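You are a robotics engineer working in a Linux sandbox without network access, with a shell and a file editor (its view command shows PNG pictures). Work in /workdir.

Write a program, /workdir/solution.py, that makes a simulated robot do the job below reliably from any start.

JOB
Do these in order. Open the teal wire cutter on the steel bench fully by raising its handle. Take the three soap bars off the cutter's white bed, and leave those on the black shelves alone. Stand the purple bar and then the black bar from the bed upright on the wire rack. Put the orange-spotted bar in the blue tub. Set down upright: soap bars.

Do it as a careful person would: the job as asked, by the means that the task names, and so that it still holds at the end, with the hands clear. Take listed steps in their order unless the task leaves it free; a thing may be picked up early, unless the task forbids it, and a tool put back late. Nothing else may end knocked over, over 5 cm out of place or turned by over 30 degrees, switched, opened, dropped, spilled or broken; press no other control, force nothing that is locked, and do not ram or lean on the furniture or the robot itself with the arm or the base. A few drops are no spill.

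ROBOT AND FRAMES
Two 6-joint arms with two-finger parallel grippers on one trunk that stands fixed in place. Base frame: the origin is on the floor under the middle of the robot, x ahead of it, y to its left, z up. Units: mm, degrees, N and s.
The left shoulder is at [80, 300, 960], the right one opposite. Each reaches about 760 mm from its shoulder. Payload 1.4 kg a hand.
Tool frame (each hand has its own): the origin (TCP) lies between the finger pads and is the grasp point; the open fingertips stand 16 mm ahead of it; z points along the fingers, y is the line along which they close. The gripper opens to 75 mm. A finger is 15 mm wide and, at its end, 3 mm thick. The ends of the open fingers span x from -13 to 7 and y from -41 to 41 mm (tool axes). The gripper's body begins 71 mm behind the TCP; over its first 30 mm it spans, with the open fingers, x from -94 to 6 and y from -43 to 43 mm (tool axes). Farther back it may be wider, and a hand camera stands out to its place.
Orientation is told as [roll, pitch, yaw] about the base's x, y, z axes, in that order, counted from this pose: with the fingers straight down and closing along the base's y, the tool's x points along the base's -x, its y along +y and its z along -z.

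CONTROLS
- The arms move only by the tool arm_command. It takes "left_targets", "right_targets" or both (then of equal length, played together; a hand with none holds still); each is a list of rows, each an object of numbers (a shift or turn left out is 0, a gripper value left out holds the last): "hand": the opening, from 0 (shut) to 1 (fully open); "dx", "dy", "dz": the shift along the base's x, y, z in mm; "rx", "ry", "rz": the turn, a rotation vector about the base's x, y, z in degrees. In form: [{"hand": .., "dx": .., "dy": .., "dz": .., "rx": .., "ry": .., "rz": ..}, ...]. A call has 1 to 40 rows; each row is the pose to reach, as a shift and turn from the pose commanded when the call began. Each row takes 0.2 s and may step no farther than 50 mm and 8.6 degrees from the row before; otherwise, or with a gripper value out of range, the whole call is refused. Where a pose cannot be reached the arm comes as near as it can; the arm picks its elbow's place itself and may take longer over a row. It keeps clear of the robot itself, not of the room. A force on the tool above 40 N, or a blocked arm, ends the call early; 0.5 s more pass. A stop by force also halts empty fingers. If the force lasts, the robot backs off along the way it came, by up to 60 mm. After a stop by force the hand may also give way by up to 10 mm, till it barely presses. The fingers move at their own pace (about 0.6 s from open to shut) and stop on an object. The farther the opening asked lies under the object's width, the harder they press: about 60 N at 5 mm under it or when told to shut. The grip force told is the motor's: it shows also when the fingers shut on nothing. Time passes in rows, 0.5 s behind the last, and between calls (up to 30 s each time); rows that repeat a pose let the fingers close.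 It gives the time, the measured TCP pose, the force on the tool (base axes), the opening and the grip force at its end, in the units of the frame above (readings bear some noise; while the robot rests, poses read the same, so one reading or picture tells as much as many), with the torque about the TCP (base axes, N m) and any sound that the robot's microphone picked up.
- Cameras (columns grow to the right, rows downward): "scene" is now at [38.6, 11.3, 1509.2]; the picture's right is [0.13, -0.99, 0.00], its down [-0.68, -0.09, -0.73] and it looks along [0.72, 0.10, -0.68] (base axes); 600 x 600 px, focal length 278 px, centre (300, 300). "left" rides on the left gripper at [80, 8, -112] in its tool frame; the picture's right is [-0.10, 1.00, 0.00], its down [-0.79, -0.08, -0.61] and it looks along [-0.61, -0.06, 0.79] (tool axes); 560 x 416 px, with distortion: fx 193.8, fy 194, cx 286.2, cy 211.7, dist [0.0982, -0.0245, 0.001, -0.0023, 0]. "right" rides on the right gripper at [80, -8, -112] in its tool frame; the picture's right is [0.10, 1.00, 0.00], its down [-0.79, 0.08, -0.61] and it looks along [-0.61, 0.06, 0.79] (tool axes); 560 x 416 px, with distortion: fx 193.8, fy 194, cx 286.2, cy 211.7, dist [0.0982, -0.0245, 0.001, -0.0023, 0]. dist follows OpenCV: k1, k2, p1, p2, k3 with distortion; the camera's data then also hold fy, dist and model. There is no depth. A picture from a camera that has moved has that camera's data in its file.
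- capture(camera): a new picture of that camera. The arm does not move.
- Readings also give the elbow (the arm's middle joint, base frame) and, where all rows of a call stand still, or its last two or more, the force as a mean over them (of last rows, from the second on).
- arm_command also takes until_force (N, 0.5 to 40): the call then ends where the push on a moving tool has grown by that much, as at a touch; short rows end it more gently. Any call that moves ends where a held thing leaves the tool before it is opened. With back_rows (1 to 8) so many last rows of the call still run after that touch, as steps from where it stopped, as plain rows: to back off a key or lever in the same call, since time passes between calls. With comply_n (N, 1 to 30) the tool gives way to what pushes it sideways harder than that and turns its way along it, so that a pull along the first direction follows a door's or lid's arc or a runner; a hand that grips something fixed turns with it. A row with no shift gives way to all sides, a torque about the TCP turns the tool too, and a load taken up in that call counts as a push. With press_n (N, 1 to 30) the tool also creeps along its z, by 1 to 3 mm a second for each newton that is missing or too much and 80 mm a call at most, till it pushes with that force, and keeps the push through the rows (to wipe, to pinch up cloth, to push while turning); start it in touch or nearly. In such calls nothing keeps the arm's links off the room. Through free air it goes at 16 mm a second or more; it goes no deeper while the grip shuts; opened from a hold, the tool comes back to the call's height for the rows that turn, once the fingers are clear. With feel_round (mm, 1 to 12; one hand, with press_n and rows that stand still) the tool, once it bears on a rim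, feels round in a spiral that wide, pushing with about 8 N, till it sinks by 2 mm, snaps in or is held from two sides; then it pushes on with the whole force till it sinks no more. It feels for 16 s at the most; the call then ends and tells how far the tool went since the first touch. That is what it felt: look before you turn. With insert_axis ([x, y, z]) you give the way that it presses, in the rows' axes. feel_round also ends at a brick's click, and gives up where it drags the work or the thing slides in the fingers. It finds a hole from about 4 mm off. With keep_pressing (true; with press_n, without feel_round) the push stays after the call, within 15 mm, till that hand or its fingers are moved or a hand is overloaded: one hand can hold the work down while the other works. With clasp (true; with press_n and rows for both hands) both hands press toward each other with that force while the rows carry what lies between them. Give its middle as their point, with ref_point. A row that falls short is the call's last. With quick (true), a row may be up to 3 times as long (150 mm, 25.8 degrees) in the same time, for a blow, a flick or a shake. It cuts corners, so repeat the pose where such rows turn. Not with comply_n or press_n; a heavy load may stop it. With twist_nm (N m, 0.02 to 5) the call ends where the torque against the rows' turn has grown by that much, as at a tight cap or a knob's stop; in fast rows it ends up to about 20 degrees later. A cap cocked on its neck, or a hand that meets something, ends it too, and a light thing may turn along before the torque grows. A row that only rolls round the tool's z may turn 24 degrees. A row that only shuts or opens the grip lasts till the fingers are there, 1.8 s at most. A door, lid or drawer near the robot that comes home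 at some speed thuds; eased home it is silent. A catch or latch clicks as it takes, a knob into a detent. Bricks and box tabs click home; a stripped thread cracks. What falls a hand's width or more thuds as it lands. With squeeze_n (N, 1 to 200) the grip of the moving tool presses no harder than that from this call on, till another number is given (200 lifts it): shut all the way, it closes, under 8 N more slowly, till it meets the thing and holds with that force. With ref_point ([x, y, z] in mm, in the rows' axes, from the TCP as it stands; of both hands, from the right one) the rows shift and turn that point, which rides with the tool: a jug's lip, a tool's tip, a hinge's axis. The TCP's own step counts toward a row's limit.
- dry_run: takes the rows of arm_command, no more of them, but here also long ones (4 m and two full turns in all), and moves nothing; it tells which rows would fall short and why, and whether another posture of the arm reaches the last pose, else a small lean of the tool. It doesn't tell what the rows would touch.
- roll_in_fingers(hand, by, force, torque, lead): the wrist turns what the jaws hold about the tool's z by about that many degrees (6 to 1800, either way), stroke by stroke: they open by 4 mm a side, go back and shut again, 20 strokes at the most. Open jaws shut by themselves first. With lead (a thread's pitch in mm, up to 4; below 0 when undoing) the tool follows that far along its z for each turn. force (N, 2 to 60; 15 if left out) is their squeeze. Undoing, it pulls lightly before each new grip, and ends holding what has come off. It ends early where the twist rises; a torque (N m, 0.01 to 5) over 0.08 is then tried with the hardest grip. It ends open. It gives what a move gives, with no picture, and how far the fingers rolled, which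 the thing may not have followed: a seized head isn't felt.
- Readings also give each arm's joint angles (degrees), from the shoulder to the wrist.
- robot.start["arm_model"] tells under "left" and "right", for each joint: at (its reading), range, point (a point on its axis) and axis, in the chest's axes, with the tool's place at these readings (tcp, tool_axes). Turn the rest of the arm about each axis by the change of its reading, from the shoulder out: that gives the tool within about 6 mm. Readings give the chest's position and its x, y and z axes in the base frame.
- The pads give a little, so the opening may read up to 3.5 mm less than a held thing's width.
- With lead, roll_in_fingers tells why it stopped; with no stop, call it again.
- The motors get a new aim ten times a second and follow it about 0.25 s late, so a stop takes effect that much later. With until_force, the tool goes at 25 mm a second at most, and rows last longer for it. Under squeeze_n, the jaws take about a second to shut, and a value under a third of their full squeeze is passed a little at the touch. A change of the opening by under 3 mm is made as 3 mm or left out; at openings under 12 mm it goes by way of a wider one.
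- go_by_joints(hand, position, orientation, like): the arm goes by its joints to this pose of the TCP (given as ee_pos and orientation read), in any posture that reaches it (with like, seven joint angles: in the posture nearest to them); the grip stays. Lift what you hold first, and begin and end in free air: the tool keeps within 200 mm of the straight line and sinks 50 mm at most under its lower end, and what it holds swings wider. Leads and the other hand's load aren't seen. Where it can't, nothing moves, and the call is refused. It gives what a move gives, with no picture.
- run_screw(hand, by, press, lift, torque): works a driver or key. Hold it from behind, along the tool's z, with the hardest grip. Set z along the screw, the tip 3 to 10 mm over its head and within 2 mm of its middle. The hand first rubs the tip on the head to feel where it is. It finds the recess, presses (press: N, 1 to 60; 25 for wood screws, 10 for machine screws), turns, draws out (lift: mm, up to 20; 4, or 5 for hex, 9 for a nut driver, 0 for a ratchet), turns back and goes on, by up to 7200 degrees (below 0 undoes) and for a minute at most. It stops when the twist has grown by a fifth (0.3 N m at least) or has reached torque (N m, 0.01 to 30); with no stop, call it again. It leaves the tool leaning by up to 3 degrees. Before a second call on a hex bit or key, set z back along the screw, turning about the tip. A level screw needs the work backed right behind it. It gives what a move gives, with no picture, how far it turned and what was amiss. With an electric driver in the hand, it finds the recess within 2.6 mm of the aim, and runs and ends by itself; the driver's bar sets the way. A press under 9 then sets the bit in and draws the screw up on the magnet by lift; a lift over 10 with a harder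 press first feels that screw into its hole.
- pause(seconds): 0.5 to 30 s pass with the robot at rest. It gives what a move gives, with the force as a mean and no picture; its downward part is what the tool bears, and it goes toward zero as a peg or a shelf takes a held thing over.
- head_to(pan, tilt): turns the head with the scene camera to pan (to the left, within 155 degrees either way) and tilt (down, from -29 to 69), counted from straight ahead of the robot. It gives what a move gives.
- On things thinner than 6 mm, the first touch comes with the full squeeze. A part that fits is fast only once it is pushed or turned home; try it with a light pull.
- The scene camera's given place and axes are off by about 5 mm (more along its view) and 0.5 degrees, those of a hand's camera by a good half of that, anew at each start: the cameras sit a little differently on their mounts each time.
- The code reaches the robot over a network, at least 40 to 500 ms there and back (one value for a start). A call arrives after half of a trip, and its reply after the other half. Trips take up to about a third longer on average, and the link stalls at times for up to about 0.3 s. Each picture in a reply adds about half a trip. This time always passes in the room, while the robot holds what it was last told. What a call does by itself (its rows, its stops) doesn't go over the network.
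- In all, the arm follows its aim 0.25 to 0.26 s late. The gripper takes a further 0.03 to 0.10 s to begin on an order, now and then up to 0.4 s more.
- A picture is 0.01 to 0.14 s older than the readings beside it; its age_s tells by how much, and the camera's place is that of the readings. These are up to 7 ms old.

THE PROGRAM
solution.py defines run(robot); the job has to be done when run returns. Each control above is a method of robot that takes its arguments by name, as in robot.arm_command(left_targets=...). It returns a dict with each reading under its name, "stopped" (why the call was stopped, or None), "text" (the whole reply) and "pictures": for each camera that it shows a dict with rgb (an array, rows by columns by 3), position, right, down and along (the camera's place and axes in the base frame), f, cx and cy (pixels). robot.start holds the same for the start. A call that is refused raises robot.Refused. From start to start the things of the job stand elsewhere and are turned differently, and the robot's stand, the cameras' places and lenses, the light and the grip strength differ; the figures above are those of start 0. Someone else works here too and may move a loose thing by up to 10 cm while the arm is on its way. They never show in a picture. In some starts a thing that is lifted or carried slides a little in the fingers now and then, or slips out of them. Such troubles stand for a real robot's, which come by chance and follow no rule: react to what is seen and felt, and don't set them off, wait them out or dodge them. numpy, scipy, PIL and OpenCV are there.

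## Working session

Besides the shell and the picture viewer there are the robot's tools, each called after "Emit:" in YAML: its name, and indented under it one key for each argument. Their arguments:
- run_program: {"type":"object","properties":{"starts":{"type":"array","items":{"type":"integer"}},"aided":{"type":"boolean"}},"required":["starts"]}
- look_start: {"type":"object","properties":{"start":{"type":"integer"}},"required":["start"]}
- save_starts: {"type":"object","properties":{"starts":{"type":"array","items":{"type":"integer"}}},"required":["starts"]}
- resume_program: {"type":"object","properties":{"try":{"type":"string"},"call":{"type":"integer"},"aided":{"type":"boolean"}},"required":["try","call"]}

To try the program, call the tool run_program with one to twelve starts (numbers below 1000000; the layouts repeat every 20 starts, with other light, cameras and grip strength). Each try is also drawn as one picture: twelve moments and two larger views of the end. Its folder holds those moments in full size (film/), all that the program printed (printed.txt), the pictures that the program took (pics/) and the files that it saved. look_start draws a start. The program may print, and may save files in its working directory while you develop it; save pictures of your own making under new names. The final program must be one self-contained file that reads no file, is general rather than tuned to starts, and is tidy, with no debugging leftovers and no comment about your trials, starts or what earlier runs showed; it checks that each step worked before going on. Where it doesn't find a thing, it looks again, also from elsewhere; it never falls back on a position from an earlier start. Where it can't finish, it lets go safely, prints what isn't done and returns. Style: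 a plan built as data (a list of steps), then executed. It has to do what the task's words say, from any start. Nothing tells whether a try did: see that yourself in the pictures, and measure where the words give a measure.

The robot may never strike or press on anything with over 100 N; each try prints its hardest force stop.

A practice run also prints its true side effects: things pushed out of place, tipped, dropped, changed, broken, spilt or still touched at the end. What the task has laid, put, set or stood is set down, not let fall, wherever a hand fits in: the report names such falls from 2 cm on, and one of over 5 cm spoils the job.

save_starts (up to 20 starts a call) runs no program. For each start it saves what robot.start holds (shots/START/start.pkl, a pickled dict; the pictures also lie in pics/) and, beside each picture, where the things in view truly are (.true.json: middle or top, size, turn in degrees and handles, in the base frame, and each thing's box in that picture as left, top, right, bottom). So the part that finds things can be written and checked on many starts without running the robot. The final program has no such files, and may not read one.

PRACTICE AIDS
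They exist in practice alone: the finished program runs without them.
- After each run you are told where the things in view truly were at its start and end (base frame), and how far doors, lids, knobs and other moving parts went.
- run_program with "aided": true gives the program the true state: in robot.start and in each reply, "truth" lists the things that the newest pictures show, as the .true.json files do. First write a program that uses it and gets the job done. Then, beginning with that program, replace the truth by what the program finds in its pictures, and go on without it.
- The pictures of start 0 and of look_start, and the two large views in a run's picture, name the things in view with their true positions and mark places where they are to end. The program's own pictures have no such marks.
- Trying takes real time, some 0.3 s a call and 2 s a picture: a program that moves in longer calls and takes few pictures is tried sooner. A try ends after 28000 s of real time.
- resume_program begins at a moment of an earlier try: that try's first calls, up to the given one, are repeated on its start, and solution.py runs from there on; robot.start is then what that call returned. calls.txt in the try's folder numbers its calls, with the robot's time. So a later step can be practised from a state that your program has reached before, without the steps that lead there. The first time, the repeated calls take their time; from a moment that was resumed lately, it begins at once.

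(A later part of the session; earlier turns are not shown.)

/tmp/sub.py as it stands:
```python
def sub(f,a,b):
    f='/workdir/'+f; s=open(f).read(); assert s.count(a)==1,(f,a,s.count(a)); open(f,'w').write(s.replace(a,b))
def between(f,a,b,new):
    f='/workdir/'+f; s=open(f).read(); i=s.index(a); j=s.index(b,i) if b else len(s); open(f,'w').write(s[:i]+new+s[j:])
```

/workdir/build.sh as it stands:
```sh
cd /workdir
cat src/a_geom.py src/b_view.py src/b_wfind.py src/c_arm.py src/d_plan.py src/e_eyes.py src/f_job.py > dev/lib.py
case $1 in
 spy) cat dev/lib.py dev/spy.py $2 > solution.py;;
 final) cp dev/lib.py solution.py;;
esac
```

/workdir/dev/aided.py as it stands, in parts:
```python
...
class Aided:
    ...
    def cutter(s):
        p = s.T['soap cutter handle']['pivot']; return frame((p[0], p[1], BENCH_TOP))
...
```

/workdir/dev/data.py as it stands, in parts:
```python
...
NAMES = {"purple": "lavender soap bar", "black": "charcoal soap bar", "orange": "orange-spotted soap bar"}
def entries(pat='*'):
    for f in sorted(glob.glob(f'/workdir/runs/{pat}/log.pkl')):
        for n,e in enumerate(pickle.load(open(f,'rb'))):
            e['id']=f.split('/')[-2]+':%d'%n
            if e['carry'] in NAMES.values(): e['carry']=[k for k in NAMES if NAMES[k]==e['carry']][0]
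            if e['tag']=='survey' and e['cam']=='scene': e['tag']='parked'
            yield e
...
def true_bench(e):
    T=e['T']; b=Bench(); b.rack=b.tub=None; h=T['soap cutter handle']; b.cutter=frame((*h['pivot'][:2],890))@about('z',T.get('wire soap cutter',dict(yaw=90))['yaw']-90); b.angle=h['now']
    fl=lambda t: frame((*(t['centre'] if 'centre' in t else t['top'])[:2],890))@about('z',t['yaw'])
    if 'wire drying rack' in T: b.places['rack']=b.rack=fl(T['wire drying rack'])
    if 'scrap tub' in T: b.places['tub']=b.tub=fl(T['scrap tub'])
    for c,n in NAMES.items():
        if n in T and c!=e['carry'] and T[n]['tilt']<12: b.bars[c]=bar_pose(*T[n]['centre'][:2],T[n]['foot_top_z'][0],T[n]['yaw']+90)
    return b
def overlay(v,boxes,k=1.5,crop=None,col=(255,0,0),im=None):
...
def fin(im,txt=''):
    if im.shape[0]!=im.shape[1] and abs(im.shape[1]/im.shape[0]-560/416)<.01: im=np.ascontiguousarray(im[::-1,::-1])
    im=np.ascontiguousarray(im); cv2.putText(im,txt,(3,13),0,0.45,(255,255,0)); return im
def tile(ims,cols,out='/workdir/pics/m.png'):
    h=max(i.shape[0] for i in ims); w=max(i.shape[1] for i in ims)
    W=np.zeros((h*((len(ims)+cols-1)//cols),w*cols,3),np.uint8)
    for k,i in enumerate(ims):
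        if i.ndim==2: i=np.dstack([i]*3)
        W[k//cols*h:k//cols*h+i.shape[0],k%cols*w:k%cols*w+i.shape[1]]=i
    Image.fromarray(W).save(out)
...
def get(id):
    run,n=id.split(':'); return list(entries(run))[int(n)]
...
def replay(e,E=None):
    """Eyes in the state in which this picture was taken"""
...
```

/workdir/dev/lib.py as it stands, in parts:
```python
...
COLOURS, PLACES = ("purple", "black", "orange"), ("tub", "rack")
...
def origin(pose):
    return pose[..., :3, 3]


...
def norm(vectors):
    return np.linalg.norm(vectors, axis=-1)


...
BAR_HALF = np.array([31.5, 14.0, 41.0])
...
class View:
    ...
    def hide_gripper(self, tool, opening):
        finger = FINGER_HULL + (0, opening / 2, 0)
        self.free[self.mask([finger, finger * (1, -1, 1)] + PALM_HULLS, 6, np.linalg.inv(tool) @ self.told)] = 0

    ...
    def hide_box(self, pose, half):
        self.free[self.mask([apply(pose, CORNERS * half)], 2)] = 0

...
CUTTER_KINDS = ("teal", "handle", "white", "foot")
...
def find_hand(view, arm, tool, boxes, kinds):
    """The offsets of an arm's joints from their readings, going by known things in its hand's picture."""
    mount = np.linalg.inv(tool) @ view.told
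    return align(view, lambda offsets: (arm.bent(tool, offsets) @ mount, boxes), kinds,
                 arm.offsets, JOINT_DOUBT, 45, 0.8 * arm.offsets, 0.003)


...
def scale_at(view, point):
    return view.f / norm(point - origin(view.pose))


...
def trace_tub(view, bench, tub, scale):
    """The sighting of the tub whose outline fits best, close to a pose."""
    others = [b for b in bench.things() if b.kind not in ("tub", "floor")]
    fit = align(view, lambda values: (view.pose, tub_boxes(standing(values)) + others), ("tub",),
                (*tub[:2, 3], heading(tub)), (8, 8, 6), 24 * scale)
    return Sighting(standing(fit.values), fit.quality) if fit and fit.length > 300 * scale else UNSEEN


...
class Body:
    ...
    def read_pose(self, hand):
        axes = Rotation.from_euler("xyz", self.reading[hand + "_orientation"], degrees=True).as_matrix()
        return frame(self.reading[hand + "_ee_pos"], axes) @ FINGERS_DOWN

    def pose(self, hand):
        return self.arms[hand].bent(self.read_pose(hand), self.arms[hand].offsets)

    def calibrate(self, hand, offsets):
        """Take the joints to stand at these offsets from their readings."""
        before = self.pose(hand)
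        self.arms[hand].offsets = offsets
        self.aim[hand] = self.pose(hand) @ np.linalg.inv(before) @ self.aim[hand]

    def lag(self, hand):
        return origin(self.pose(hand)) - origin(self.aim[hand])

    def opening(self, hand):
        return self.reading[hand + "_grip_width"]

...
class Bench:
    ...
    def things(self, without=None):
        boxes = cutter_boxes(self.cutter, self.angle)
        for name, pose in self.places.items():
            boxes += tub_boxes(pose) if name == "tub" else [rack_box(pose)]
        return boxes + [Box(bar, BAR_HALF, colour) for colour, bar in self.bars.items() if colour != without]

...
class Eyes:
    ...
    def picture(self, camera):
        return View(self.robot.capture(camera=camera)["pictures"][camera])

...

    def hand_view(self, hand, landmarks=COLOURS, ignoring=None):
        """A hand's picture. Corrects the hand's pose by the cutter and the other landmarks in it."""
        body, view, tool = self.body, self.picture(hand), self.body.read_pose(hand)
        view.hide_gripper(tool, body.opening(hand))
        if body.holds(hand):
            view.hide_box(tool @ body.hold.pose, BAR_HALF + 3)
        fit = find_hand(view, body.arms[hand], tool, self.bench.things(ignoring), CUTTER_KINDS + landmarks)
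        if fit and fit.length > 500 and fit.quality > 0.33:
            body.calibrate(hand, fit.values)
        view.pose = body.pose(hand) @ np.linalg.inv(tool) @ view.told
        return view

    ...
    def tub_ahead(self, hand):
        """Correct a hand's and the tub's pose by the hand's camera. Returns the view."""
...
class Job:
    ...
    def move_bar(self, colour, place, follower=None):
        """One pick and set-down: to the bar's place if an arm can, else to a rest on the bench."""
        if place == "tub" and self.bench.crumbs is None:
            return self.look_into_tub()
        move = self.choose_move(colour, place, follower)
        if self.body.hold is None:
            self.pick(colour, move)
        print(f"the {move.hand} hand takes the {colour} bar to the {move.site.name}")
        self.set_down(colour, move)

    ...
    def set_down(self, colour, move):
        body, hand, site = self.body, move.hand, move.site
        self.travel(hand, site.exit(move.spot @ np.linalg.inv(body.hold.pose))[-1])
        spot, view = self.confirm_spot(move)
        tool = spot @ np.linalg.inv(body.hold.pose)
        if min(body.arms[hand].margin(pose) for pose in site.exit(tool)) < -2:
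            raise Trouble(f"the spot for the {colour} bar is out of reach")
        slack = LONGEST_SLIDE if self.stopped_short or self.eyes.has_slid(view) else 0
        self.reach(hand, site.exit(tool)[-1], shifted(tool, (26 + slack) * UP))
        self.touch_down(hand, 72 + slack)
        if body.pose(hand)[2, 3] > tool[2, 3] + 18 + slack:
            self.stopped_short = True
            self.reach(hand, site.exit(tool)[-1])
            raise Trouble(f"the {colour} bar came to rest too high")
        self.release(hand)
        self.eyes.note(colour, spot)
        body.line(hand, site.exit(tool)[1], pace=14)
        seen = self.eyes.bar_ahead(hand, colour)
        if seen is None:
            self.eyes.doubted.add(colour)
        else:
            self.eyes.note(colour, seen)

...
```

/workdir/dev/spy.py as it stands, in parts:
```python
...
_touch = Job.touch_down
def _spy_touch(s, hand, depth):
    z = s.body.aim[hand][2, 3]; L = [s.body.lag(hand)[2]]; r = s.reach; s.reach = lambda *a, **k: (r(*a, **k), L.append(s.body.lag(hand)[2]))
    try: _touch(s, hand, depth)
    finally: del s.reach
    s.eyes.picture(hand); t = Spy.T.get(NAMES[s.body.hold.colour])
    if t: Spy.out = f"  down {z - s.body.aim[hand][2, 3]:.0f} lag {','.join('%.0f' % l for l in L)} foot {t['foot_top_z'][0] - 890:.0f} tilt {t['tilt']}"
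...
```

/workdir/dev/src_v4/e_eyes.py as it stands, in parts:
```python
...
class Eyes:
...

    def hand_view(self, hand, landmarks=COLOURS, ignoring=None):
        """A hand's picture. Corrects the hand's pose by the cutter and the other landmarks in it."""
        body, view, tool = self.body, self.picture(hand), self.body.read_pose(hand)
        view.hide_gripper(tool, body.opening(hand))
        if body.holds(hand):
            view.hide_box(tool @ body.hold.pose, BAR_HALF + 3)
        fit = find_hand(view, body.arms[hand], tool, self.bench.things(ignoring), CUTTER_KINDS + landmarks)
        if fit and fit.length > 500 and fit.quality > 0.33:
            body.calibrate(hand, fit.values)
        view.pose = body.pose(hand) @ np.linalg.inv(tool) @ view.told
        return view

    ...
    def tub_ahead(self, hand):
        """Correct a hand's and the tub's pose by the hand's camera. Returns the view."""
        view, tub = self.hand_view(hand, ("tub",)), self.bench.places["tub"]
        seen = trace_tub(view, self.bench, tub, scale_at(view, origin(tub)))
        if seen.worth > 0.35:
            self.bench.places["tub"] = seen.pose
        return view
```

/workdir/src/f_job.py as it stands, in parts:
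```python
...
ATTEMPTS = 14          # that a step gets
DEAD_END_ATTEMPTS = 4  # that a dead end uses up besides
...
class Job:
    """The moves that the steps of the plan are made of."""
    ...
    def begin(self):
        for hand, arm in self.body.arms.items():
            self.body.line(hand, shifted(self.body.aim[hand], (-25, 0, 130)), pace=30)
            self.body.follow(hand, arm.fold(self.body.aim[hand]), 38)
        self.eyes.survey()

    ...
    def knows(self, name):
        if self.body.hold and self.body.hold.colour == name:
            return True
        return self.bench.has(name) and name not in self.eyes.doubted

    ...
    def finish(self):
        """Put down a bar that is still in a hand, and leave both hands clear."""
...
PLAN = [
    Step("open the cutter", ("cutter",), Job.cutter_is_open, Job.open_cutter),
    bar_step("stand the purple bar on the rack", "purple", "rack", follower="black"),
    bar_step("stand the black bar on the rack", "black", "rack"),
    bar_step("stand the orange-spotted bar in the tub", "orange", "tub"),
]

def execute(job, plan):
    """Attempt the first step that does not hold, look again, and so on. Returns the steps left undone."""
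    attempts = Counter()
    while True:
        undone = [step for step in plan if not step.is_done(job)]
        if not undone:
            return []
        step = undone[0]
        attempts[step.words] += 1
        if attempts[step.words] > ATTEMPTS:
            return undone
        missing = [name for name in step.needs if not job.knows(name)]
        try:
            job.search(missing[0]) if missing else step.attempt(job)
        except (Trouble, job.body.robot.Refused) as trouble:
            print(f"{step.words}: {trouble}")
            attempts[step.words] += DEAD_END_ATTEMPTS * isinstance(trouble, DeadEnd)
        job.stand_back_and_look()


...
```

```bash
cd /workdir && sh build.sh lib && cd dev && cat > w24.py <<'EOF'
from data import *
import lib,sys
for run in sorted(glob.glob('/workdir/runs/02[24]_*')+glob.glob('/workdir/runs/01[5678]_*')):
    run=run.split('/')[-1]; E=list(entries(run)); out=[]
    for n,e in enumerate(E):
        if e['carry']=='orange' and e['hold'] and e['cam']!='scene' and e['tag'] in('confirm_spot','_spy_touch','set_down','hand_view'):
            t=e['T'].get(NAMES['orange']); 
            nxt=E[min(n+1,len(E)-1)] if e['tag']!='_spy_touch' else e
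            ey=replay(e); h=e['hold'][0]; arm=ey.body.arms[h]
            tb=true_bench(e); M=tb.cutter@np.linalg.inv(e['cutter'])
            before=M@ey.body.pose(h)@e['hold'][2]
            arm.offsets=nxt['offsets'][h]
            after=M@ey.body.pose(h)@e['hold'][2]
            if 'tub' not in nxt['places'] or tb.tub is None or norm(origin(before)[:2]-origin(tb.tub)[:2])>90: continue
            out.append(f"{n} {e['tag'][:8]} before {(t['centre']-origin(before)).round()} after {(t['centre']-origin(after)).round()} tub {(origin(tb.tub)-origin(M@nxt['places']['tub']))[:2].round()} lag {ey.body.lag(h).round() if e['tag']=='_spy_touch' else ''}")
    print(run,' | '.join(out[-2:]))
EOF
OMP_NUM_THREADS=1 python3 w24.py
```

```text
015_start21 30 confirm_ before [-1. -9. -2.] after [-1. -9. -2.] tub [ 7. -4.] lag  | 31 set_down before [ -3. -11.  -2.] after [ -3. -11.  -2.] tub [ 7. -4.] lag 
015_start23 37 confirm_ before [-1.  7. -5.] after [-1.  7. -5.] tub [2. 1.] lag  | 38 set_down before [ 1. 11.  3.] after [ 1. 11.  3.] tub [2. 1.] lag 
015_start27 43 confirm_ before [  1. -10.  -2.] after [  1. -10.  -2.] tub [ 4. -7.] lag  | 44 set_down before [ -1. -11.  -1.] after [ -1. -11.  -1.] tub [ 4. -7.] lag 
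015_start29 29 confirm_ before [-3. -8.  1.] after [-3. -8.  1.] tub [ 6. -3.] lag  | 30 set_down before [-5. -7.  1.] after [-5. -7.  1.] tub [ 6. -3.] lag 
016_start42 26 confirm_ before [3. 0. 5.] after [3. 0. 5.] tub [13.  7.] lag  | 27 set_down before [2. 3. 6.] after [2. 3. 6.] tub [13.  7.] lag 
016_start44 28 confirm_ before [ 1. -4. -4.] after [ 1. -4. -4.] tub [ 1. -6.] lag  | 29 set_down before [ 6. -2. -1.] after [ 6. -2. -1.] tub [ 1. -6.] lag 
016_start45 31 confirm_ before [-4. -2.  4.] after [-4. -2.  4.] tub [3. 6.] lag  | 32 set_down before [ 1. -0.  5.] after [ 1. -0.  5.] tub [3. 6.] lag 
016_start46 33 confirm_ before [-11. -20.   8.] after [-11. -20.   8.] tub [ 3. -7.] lag  | 34 set_down before [ -7. -20.   8.] after [ -7. -20.   8.] tub [ 3. -7.] lag 
016_start48 30 confirm_ before [-1. -4.  4.] after [-1. -4.  4.] tub [-0. -4.] lag  | 31 set_down before [ 1. -4.  5.] after [ 1. -4.  5.] tub [-0. -4.] lag 
016_start50 28 confirm_ before [  2.  -6. -14.] after [-2. -3. -9.] tub [1. 1.] lag  | 29 set_down before [-2. -3.  6.] after [-2. -3.  6.] tub [1. 1.] lag 
016_start51 26 confirm_ before [ 2. -7.  4.] after [ 2.  4. -0.] tub [-0.  1.] lag  | 27 set_down before [ 4.  4. -0.] after [ 4.  4. -0.] tub [-0.  1.] lag 
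016_start52 29 confirm_ before [-4. -4.  3.] after [-4. -4.  3.] tub [4. 3.] lag  | 30 set_down before [ 3.  6. -2.] after [ 3.  6. -2.] tub [4. 3.] lag 
017_start53 27 confirm_ before [ 2. -2.  8.] after [2. 2. 6.] tub [-1. -1.] lag  | 28 set_down before [1. 1. 7.] after [1. 1. 7.] tub [-1. -1.] lag 
017_start54 29 confirm_ before [-4.  1.  3.] after [-4. -3.  1.] tub [-0.  0.] lag  | 30 set_down before [-3. -3.  2.] after [-3. -3.  2.] tub [-0.  0.] lag 
017_start55 30 confirm_ before [ -4. -12.  -5.] after [ -4. -12.  -5.] tub [-1. -8.] lag  | 31 set_down before [ -4. -12.   3.] after [ -4. -12.   3.] tub [-1. -8.] lag 
017_start56 29 confirm_ before [-1. -2.  6.] after [ 1. -1.  2.] tub [-2. -2.] lag  | 30 set_down before [ 2. -0.  3.] after [ 2. -0.  3.] tub [-2. -2.] lag 
017_start57 33 confirm_ before [ 1. -8. -2.] after [ 1. -8. -2.] tub [ 8. -6.] lag  | 34 set_down before [-0. -8. -1.] after [-0. -8. -1.] tub [ 8. -6.] lag 
017_start58 31 confirm_ before [-10. -14.   8.] after [-10. -14.   8.] tub [7. 8.] lag  | 32 set_down before [-10. -11.   6.] after [-10. -11.   6.] tub [7. 8.] lag 
017_start59 28 confirm_ before [ 4. -4.  3.] after [ 4. -4.  3.] tub [15.  4.] lag  | 29 set_down before [8. 5. 0.] after [8. 5. 0.] tub [15.  4.] lag 
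017_start60 27 confirm_ before [ 3.  1. -5.] after [ 0. -1. -4.] tub [0. 1.] lag  | 28 set_down before [ 2.  0. -3.] after [ 2.  0. -3.] tub [0. 1.] lag 
018_start29 31 confirm_ before [-1. -5.  0.] after [-1. -5.  0.] tub [ 7. -3.] lag  | 32 set_down before [-2. -4.  1.] after [-2. -4.  1.] tub [ 7. -3.] lag 
018_start46 31 confirm_ before [ 6. -5.  4.] after [-3.  5.  2.] tub [-1. -0.] lag  | 32 set_down before [-3.  4.  3.] after [-3.  4.  3.] tub [-1. -0.] lag 
018_start57 34 confirm_ before [ 3. -7.  1.] after [ 3. -7.  1.] tub [  7. -10.] lag  | 35 set_down before [ 5. -8. -1.] after [ 5. -8. -1.] tub [  7. -10.] lag 
018_start60 39 confirm_ before [-0. -3.  1.] after [-0. -3.  1.] tub [ 4. -6.] lag  | 40 set_down before [-1. -3.  1.] after [-1. -3.  1.] tub [ 4. -6.] lag 
022_start62 
022_start68 32 confirm_ before [ 6. -4. -8.] after [-2. -4.  1.] tub [-1. -0.] lag  | 33 set_down before [-2. -2.  1.] after [-2. -2.  1.] tub [-1. -0.] lag 
024_start22 40 confirm_ before [-6.  0.  8.] after [-6.  0.  8.] tub [10. 10.] lag  | 41 set_down before [-4. -1.  8.] after [-4. -1.  8.] tub [10. 10.] lag 
024_start24 44 confirm_ before [-1.  1. -4.] after [-1.  1. -4.] tub [ 1. -6.] lag  | 45 set_down before [ 2. -1. -2.] after [ 2. -1. -2.] tub [ 1. -6.] lag 
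024_start37 37 confirm_ before [-4. -5. -1.] after [-4. -5. -1.] tub [5. 1.] lag  | 38 set_down before [-5. -7. -0.] after [-5. -7. -0.] tub [5. 1.] lag 
024_start47 60 confirm_ before [-3. -6. -3.] after [-3. -6. -3.] tub [ -1. -11.] lag  | 61 set_down before [-1. -9. -2.] after [-1. -9. -2.] tub [ -1. -11.] lag 
```

```bash
cd /workdir/dev && cat > w25.py <<'EOF'
from data import *
import lib,sys
ims=[]
for id in sys.argv[1:]:
    e=get(id); ey=replay(e); h=e['hold'][0]; body=ey.body
    view=ey.picture(h); tool=body.read_pose(h); view.hide_gripper(tool, body.opening(h)); view.hide_box(tool @ body.hold.pose, BAR_HALF + 3)
    fit=find_hand(view, body.arms[h], tool, ey.bench.things(), CUTTER_KINDS+('tub',))
    print(id, fit, body.arms[h].offsets)
    v=ey.tub_ahead(h)
    im=overlay(v,ey.bench.things(),1.0); im[v.free==0]//=2
    ims.append(fin(im,id))
tile(ims,2)
EOF
OMP_NUM_THREADS=1 python3 w25.py 017_start58:31 024_start22:40 016_start46:33 017_start59:28
```

```text
017_start58:31 Fit(values=array([ 0.7,  4.1, -6.2,  1.6,  2. ,  5.7]), quality=np.float64(0.7334647501113202), length=np.float64(401.5837784455065)) [ 1.4  5.  -5.4  0.8  1.1  5.6]
024_start22:40 Fit(values=array([-0. , -2.7,  3.3, -3.3,  0.6,  0.6]), quality=np.float64(0.6695898062537257), length=np.float64(487.8153662386095)) [-0.3 -2.5  3.5 -3.   1.2  1.5]
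016_start46:33 Fit(values=array([-0.7,  1. , -0.7,  1.9,  1.7,  1.3]), quality=np.float64(0.6974924384789826), length=np.float64(410.6429654945896)) [ 0.1  1.2  0.5 -0.4  0.6  1.7]
017_start59:28 Fit(values=array([ 0.8, -0.5,  0.2, -2.7,  3.3, -1. ]), quality=np.float64(0.6200034147366337), length=np.float64(471.76610647711095)) [ 0.7 -1.   1.2 -1.8  2.9 -1.1]
```

View /workdir/pics/m.png

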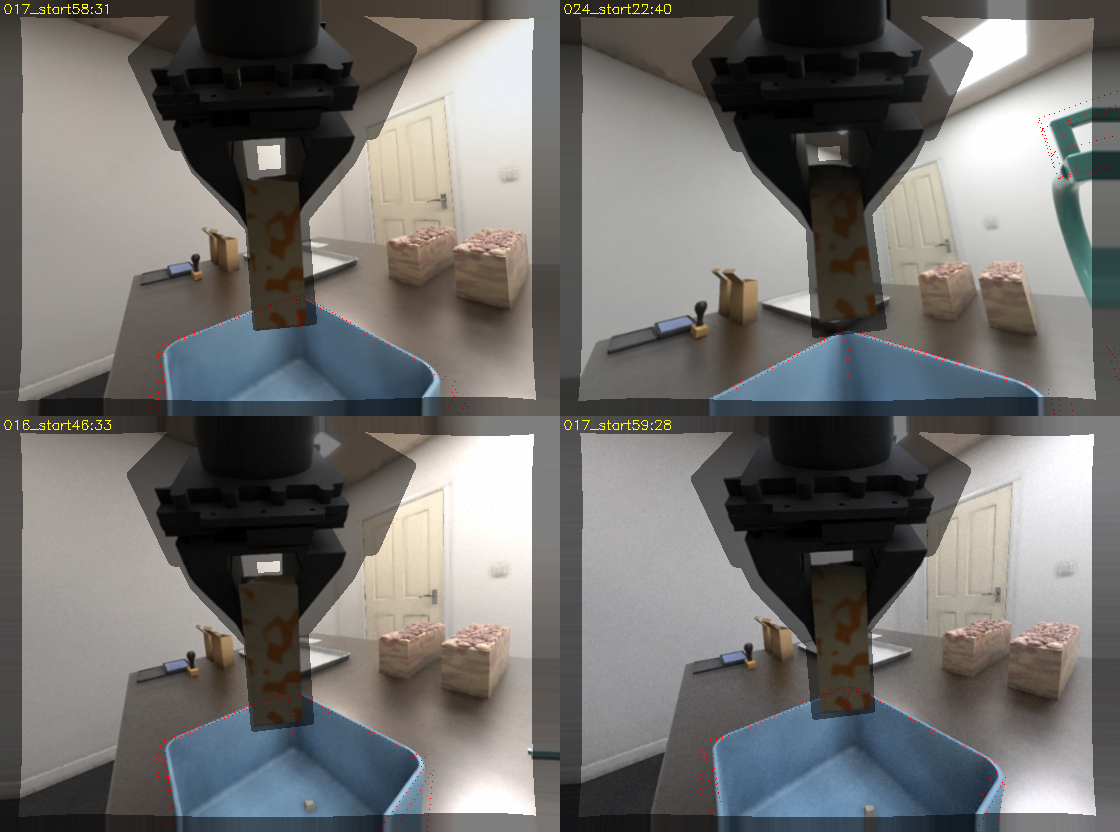

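```bash
cd /workdir/dev && cat > w26.py <<'EOF'
from data import *
import lib,sys
R=[]
for run in sorted(glob.glob('/workdir/runs/02[24]_*')+glob.glob('/workdir/runs/01[5678]_*')):
    run=run.split('/')[-1]; E=list(entries(run))
    for n,e in enumerate(E):
        if e['carry']=='orange' and e['hold'] and e['cam']!='scene' and e['tag']=='confirm_spot':
            t=e['T'].get(NAMES['orange']); ey=replay(e); h=e['hold'][0]; body=ey.body; arm=body.arms[h]
            tb=true_bench(e); M=tb.cutter@np.linalg.inv(e['cutter'])
            if norm(np.array(t['centre'][:2])-origin(tb.tub)[:2])>90: continue
            def err(tub): return ((t['centre']-origin(M@body.pose(h)@e['hold'][2]))-(origin(tb.tub)-origin(M@tub)))[:2]
            tub=ey.bench.places['tub']; row=[err(tub)]
            view=ey.picture(h); tool=body.read_pose(h); view.hide_gripper(tool, body.opening(h)); view.hide_box(tool @ body.hold.pose, BAR_HALF + 3)
            def traced():
                view.pose = body.pose(h) @ np.linalg.inv(tool) @ view.told
                s=trace_tub(view, ey.bench, tub, scale_at(view, origin(tub))); return s.pose if s.worth>.35 else tub
            row.append(err(traced()))
            fit=find_hand(view, arm, tool, ey.bench.things(), CUTTER_KINDS+('tub',))
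            if fit and fit.quality>.33: body.calibrate(h,fit.values)
            row.append(err(tub)); row.append(err(traced()))
            print(e['id'], *[r.round() for r in row], fit and (round(fit.length), round(fit.quality,2)), 'tub before', (origin(tb.tub)-origin(M@tub))[:2].round()); R.append(row)
R=norm(np.array(R)); print(R.mean(0),R.max(0),np.percentile(R,85,axis=0))
EOF
OMP_NUM_THREADS=1 python3 w26.py
```

```text
015_start21:30 [-0. -8.] [-8. -5.] [-6. -7.] [-6. -7.] (467, np.float64(0.58)) tub before [-1. -1.]
015_start23:37 [-2.  6.] [-2.  6.] [-5. -1.] [-5. -1.] (279, np.float64(0.67)) tub before [2. 1.]
015_start27:43 [ -2. -13.] [-3. -3.] [ -8. -12.] [ -8. -12.] (357, np.float64(0.63)) tub before [2. 3.]
015_start29:29 [-3. -9.] [-10.  -4.] [-8. -7.] [-8. -7.] (483, np.float64(0.58)) tub before [0. 1.]
016_start42:26 [ 2. -3.] [-11.  -6.] [-1. -2.] [-0. -2.] (497, np.float64(0.65)) tub before [1. 3.]
016_start44:28 [ 1. -6.] [0. 3.] [-3. -5.] [-3. -5.] (482, np.float64(0.54)) tub before [0. 3.]
016_start45:31 [-5. -3.] [-7. -8.] [-4. -2.] [-4. -2.] (477, np.float64(0.56)) tub before [1. 1.]
016_start46:33 [-10. -20.] [-14. -14.] [ -9. -10.] [ -9. -10.] (411, np.float64(0.7)) tub before [-1. -1.]
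016_start48:30 [-1. -5.] [-1. -0.] [-1. -1.] [-1. -1.] (481, np.float64(0.65)) tub before [1. 1.]
016_start50:28 [ 1. -7.] [5. 6.] [-2. -4.] [-3. -4.] (578, np.float64(0.62)) tub before [1. 1.]
016_start51:26 [ 2. -8.] [-4. -0.] [2. 3.] [2. 3.] (737, np.float64(0.6)) tub before [-0.  1.]
016_start52:29 [-4. -8.] [-6. -5.] [-2. -8.] [-2. -8.] (472, np.float64(0.61)) tub before [1. 4.]
017_start53:27 [ 3. -1.] [2. 2.] [3. 2.] [3. 2.] (722, np.float64(0.59)) tub before [-1. -1.]
017_start54:29 [-4.  0.] [-10.  -6.] [-4. -4.] [-4. -4.] (492, np.float64(0.64)) tub before [-0.  0.]
017_start55:30 [ -4. -13.] [-3. -4.] [-3. -6.] [-3. -6.] (462, np.float64(0.6)) tub before [0. 2.]
017_start56:29 [0. 0.] [-3. -1.] [3. 2.] [3. 2.] (697, np.float64(0.6)) tub before [-2. -2.]
017_start57:33 [  0. -11.] [-7. -2.] [ -6. -10.] [ -6. -10.] (472, np.float64(0.6)) tub before [1. 3.]
017_start58:31 [-10. -18.] [-17. -22.] [ -6. -11.] [ -6. -11.] (402, np.float64(0.73)) tub before [0. 4.]
017_start59:28 [ 5. -7.] [-10.  -9.] [-2. -7.] [-2. -7.] (472, np.float64(0.62)) tub before [-1.  3.]
017_start60:27 [ 2. -0.] [-2.  2.] [-0. -2.] [-0. -2.] (498, np.float64(0.63)) tub before [0. 1.]
018_start29:31 [-1. -7.] [-8. -2.] [-5. -5.] [-5. -5.] (455, np.float64(0.59)) tub before [-0.  1.]
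018_start46:31 [ 7. -5.] [-2.  4.] [-1.  5.] [-1.  5.] (675, np.float64(0.62)) tub before [-1. -0.]
018_start57:34 [  2. -10.] [-4.  3.] [-6. -9.] [-6. -9.] (464, np.float64(0.59)) tub before [1. 3.]
018_start60:39 [-1. -4.] [-5.  3.] [-3. -5.] [-3. -5.] (496, np.float64(0.62)) tub before [1. 1.]
022_start68:32 [ 7. -4.] [ 7. -4.] [-2. -3.] [-2. -3.] (684, np.float64(0.54)) tub before [-1. -0.]
024_start22:40 [-1. -1.] [-16. -10.] [-2. -4.] [-2. -5.] (488, np.float64(0.67)) tub before [-5.  1.]
024_start24:44 [1. 0.] [-2.  7.] [-10. -12.] [-10. -12.] (329, np.float64(0.66)) tub before [-2.  1.]
024_start37:37 [-2. -8.] [-9. -7.] [-8. -8.] [-8. -8.] (478, np.float64(0.61)) tub before [-3.  3.]
024_start47:60 [-4. -7.] [-2.  5.] [ -7. -10.] [ -7. -10.] (385, np.float64(0.62)) tub before [2. 1.]
[7.8 8.4 7.3 7.3] [21.8 27.4 15.5 15.5] [11.1 12.3 11.8 11.8]
```

```bash
cd /workdir/dev && python3 - <<'EOF'
from data import *
e=get('024_start22:40'); print(e['T']['scrap tub'])
EOF
sed -e 's/^R=\[\]/R=[]; lib.TUB_HALF=float(sys.argv[1]); lib.TUB_RIM=float(sys.argv[2])/' -e 's/print(e\[.id.\].*; R.append/R.append/' -e 's/^R=norm/print(np.mean(R,0)); R=norm/' w26.py > w27.py; (OMP_NUM_THREADS=1 python3 w27.py 73.5 80 & OMP_NUM_THREADS=1 python3 w27.py 75 78; wait)
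```

```text
{'name': 'scrap tub', 'centre': [550.0, 260.0, 930.0], 'size': [150.0, 150.0, 80.0], 'yaw': 90.0, 'tilt': 0, 'foot_top_z': [890.0, 970.0]}
[[-0.8 -6.2]
 [-4.1 -1.6]
 [-4.8 -6.3]
 [-4.8 -6.4]]
[7.8 7.6 8.4 8.5] [21.8 25.4 17.9 17.9] [11.1  9.9 14.3 14.3]
[[-0.8 -6.2]
 [-2.7  0.2]
 [-3.5 -4.9]
 [-3.6 -4.9]]
[7.8 7.3 7.2 7.3] [21.8 23.4 20.4 20.4] [11.1 10.  11.7 11.7]
```

```bash
cd /workdir && cat > /tmp/e4.py <<'EOF'
import sys; sys.path.insert(0,'/workdir/dev')
from sub import *
sub('src/e_eyes.py','''    def hand_view(self, hand, landmarks=COLOURS, ignoring=None):
        """A hand's picture. Corrects the hand's pose by the cutter and the other landmarks in it."""''',
'''    def hand_view(self, hand, landmarks=COLOURS, ignoring=None, least_edge=500):
        """A hand's picture. Corrects the hand's pose by the cutter and other landmarks, if enough of them shows."""''')
sub('src/e_eyes.py','fit.length > 500 and','fit.length > least_edge and')
sub('src/e_eyes.py','''self.hand_view(hand, ("tub",)), self''','''self.hand_view(hand, ("tub",), least_edge=350), self''')
between('src/f_job.py','def execute(job, plan):',None,'''def undone(job, plan):
    return [step for step in plan if not step.is_done(job)]


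def execute(job, plan):
    """Attempt the first step that does not hold, look again, and so on, till all hold or one is given up."""
    attempts = Counter()
    while steps := undone(job, plan):
        step = steps[0]
        attempts[step.words] += 1
        if attempts[step.words] > ATTEMPTS:
            return
        missing = [name for name in step.needs if not job.knows(name)]
        work = partial(job.search, missing[0]) if missing else partial(step.attempt, job)
        for action in (work, job.stand_back_and_look):
            try:
                action()
            except (Trouble, job.body.robot.Refused) as trouble:
                print(f"{step.words}: {trouble}")
                attempts[step.words] += DEAD_END_ATTEMPTS * isinstance(trouble, DeadEnd)


def run(robot):
    job = Job(robot)
    try:
        job.begin()
        execute(job, PLAN)
    finally:
        for step in undone(job, PLAN):
            print("not done:", step.words)
        job.finish()
''')
EOF
python3 /tmp/e4.py; sh build.sh lib; awk 'length>120{print FILENAME":"FNR": "$0}' src/*.py
```

```text
src/b_view.py:120:         return ramp(-self.red, 0.12, 0.36) * ramp(-self.red * 0.45 - self.blue, -0.02, 0.08) * ramp(self.blue - self.red * 0.6, 0, 0.08)
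src/b_view.py:123:         return ramp(self.blue - self.red, 0.16, 0.28) * ramp(self.blue + self.red * 0.4, -0.02, 0.04) * ramp(-self.red, 0.02, 0.1)
src/b_view.py:144: LOOKS = {"teal": "teal", "handle": "teal", "arch": "teal", "tub": "blue", "floor": "blue", "white": "white", "foot": "black",
src/b_view.py:168:         keep &= (cast(solid, eye, view.rays(pixels))[1] > norm(points - eye) - 2) & ((points - eye) @ view.pose[:3, 2] > 30)
src/b_view.py:194:         fits = sample(self.blurred[slack], np.stack([2 * (off + self.reach), 0 * off + np.arange(len(self.pixels))], -1))
src/b_view.py:224:             return edges.score(view.project(points, camera), slack) - stiffness * (((drawn - expected) / doubt) ** 2).sum(1)
src/b_view.py:268:         seeds = np.vstack([seeds, grid(known[0, 3] + span(6, 3), known[1, 3] + span(6, 3), [heading(known)], range(0, 90, 2))])
src/b_view.py:289:     fit = None if guess is None else align(view, scene, CUTTER_KINDS, np.r_[guess, np.zeros(6)], (12, 10, 3, 4, *CAMERA_DOUBT), 10, stiffness=0.004)
src/b_wfind.py:17:     return np.repeat(np.maximum(np.abs(eye) - half, 0) / norm(eye)[:, None] * 4 * np.prod(half) / half / len(FACE), len(FACE), 1)
src/b_wfind.py:59:     rough, area = climb(lambda drawn, _: covering(view, blue, depths, half, standing(drawn) @ lift), None, (8, 8, 8), 5, 600, seeds)
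src/b_wfind.py:81:     return apply(np.linalg.inv(tub), view.on_plane(middles[1:][sizes[1:, cv2.CC_STAT_AREA] > 3], BENCH_TOP + TUB_FLOOR + 2))
src/b_wfind.py:93:     patterns = [np.insert(np.vstack([grid(lengthwise, lines), grid((-end, end), across)]) * RACK_HALF, 2, RACK_TOP - 1.5, axis=1)
src/b_wfind.py:115:     POINTS = np.linspace(*np.swapaxes(np.minimum(CORNERS[EDGES] * BAR_HALF, BAR_HALF - 2 * UP), 0, 1), 13, axis=1)[:, 1::2]
src/b_wfind.py:152:         out = (out * np.sign((out * (pixels[:, :, 0] - pixels.mean((1, 2))[:, None])).sum(-1, keepdims=True)))[:, :, None]
src/b_wfind.py:155:         inside, outside = (sample(self.soap, pixels + side * max(4 * self.scale, reach + 0.5) * out) for side in (-1, 1))
src/b_wfind.py:189:         within = (norm((level(self.view, height) - centre)[..., :2]) < reach + 40) & on_bench(self.view, bench, height) & (self.depths > 0)
src/c_arm.py:68:         elbow = np.arccos(np.clip((length ** 2 - self.upper ** 2 - self.fore ** 2) / (2 * self.upper * self.fore), -1, 1))
src/c_arm.py:144:                 needed, wanted = (np.minimum(most, (at_ends - 3 + rise * from_ends).min(1)) for most, rise in ((5, 0.1), (36, 0.35)))
src/c_arm.py:163:             lines += [[a, one, two, b] for one, two in zip(*(free[np.argsort(norm(free - end))][:20] for end in (a, b)))]
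src/c_arm.py:248:         """An elbow that has gone past straight keeps the arm from drawing in. Bend it back, with the hand staying put."""
src/c_arm.py:282:         self.reading = self.robot.arm_command(**{hand + "_targets": [{"hand": float(opening / FULL_OPENING)}] * 2}, **options)
src/d_plan.py:61:                 ("rack", self.places.get("rack"), RACK_HALF, RACK_TOP), ("tub", self.places.get("tub"), TUB_HALF, TUB_FLOOR)]
src/d_plan.py:88:             prices = (np.abs(skew) / 32) ** 3 + np.maximum(np.abs(along) - 60, 0) / 10 + np.maximum(60 - room, 0) ** 2 / 150
src/d_plan.py:145:     stations = site.exit(tools) + ([site.entry(tools), site.entry(tools, 0.5)] if picking else [shifted(tools, site.lift / 3)])
src/d_plan.py:171:     return {hand: visit_prices(arm, bench.site(bar), bar[None], boxes, True)[0] + GRASP_PRICES for hand, arm in arms.items()}
src/d_plan.py:177:     return spots, {hand: visit_prices(arm, SITES[place], spots, boxes, False) + prices[:, None] for hand, arm in arms.items()}
src/d_plan.py:191:         extra[n] = min((after[hand] + np.minimum(here[hand], GRASP_PRICES + REGRASP_PRICE)).min(initial=60) for hand in arms)
src/d_plan.py:222:     return tool_pose(at, heading(cutter) + grip.yaw, grip.tilt, grip.spin) @ frame(np.multiply.outer(grip.depth - back, UP))
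src/d_plan.py:237:         within = [np.minimum(*(arm.margin(handle_pose(bench.cutter, grips, end, back)) for back in (0, 60))) for end in ends]
src/e_eyes.py:112:         seen = find(view, self.bench, view.f / SEARCH_RANGE if view.close else scale_at(view, origin(self.bench.cutter)))
src/f_job.py:64:             room = [arm.clearance(straight(here, pose)[3:] if n else here, self.bench.obstacles(), body.opening(hand)).mean()
src/f_job.py:124:         options = [option for option in vantage(self.body.arms, self.bench, points, away, facing) if not self.body.holds(option[0])]
src/f_job.py:138:         """Swing the handle up in a pinch; where the arm is too short for all of that, push it on with the fingertips."""
src/f_job.py:173:         bench.angle = np.interp(np.argmin([distance(pose, self.body.aim[grip.hand]) for pose in arc]), (0, 7), (bench.angle, grip.end))
src/f_job.py:204:                 carry = partial(body.arms[move.hand].route, site.exit(tool)[-1], over_spot, bench.obstacles(colour), 30, np.linalg.inv(grasp))
src/f_job.py:286:         """Look once more from over the spot, which goes along with the rack or the tub. Returns it and the hand's view."""
```

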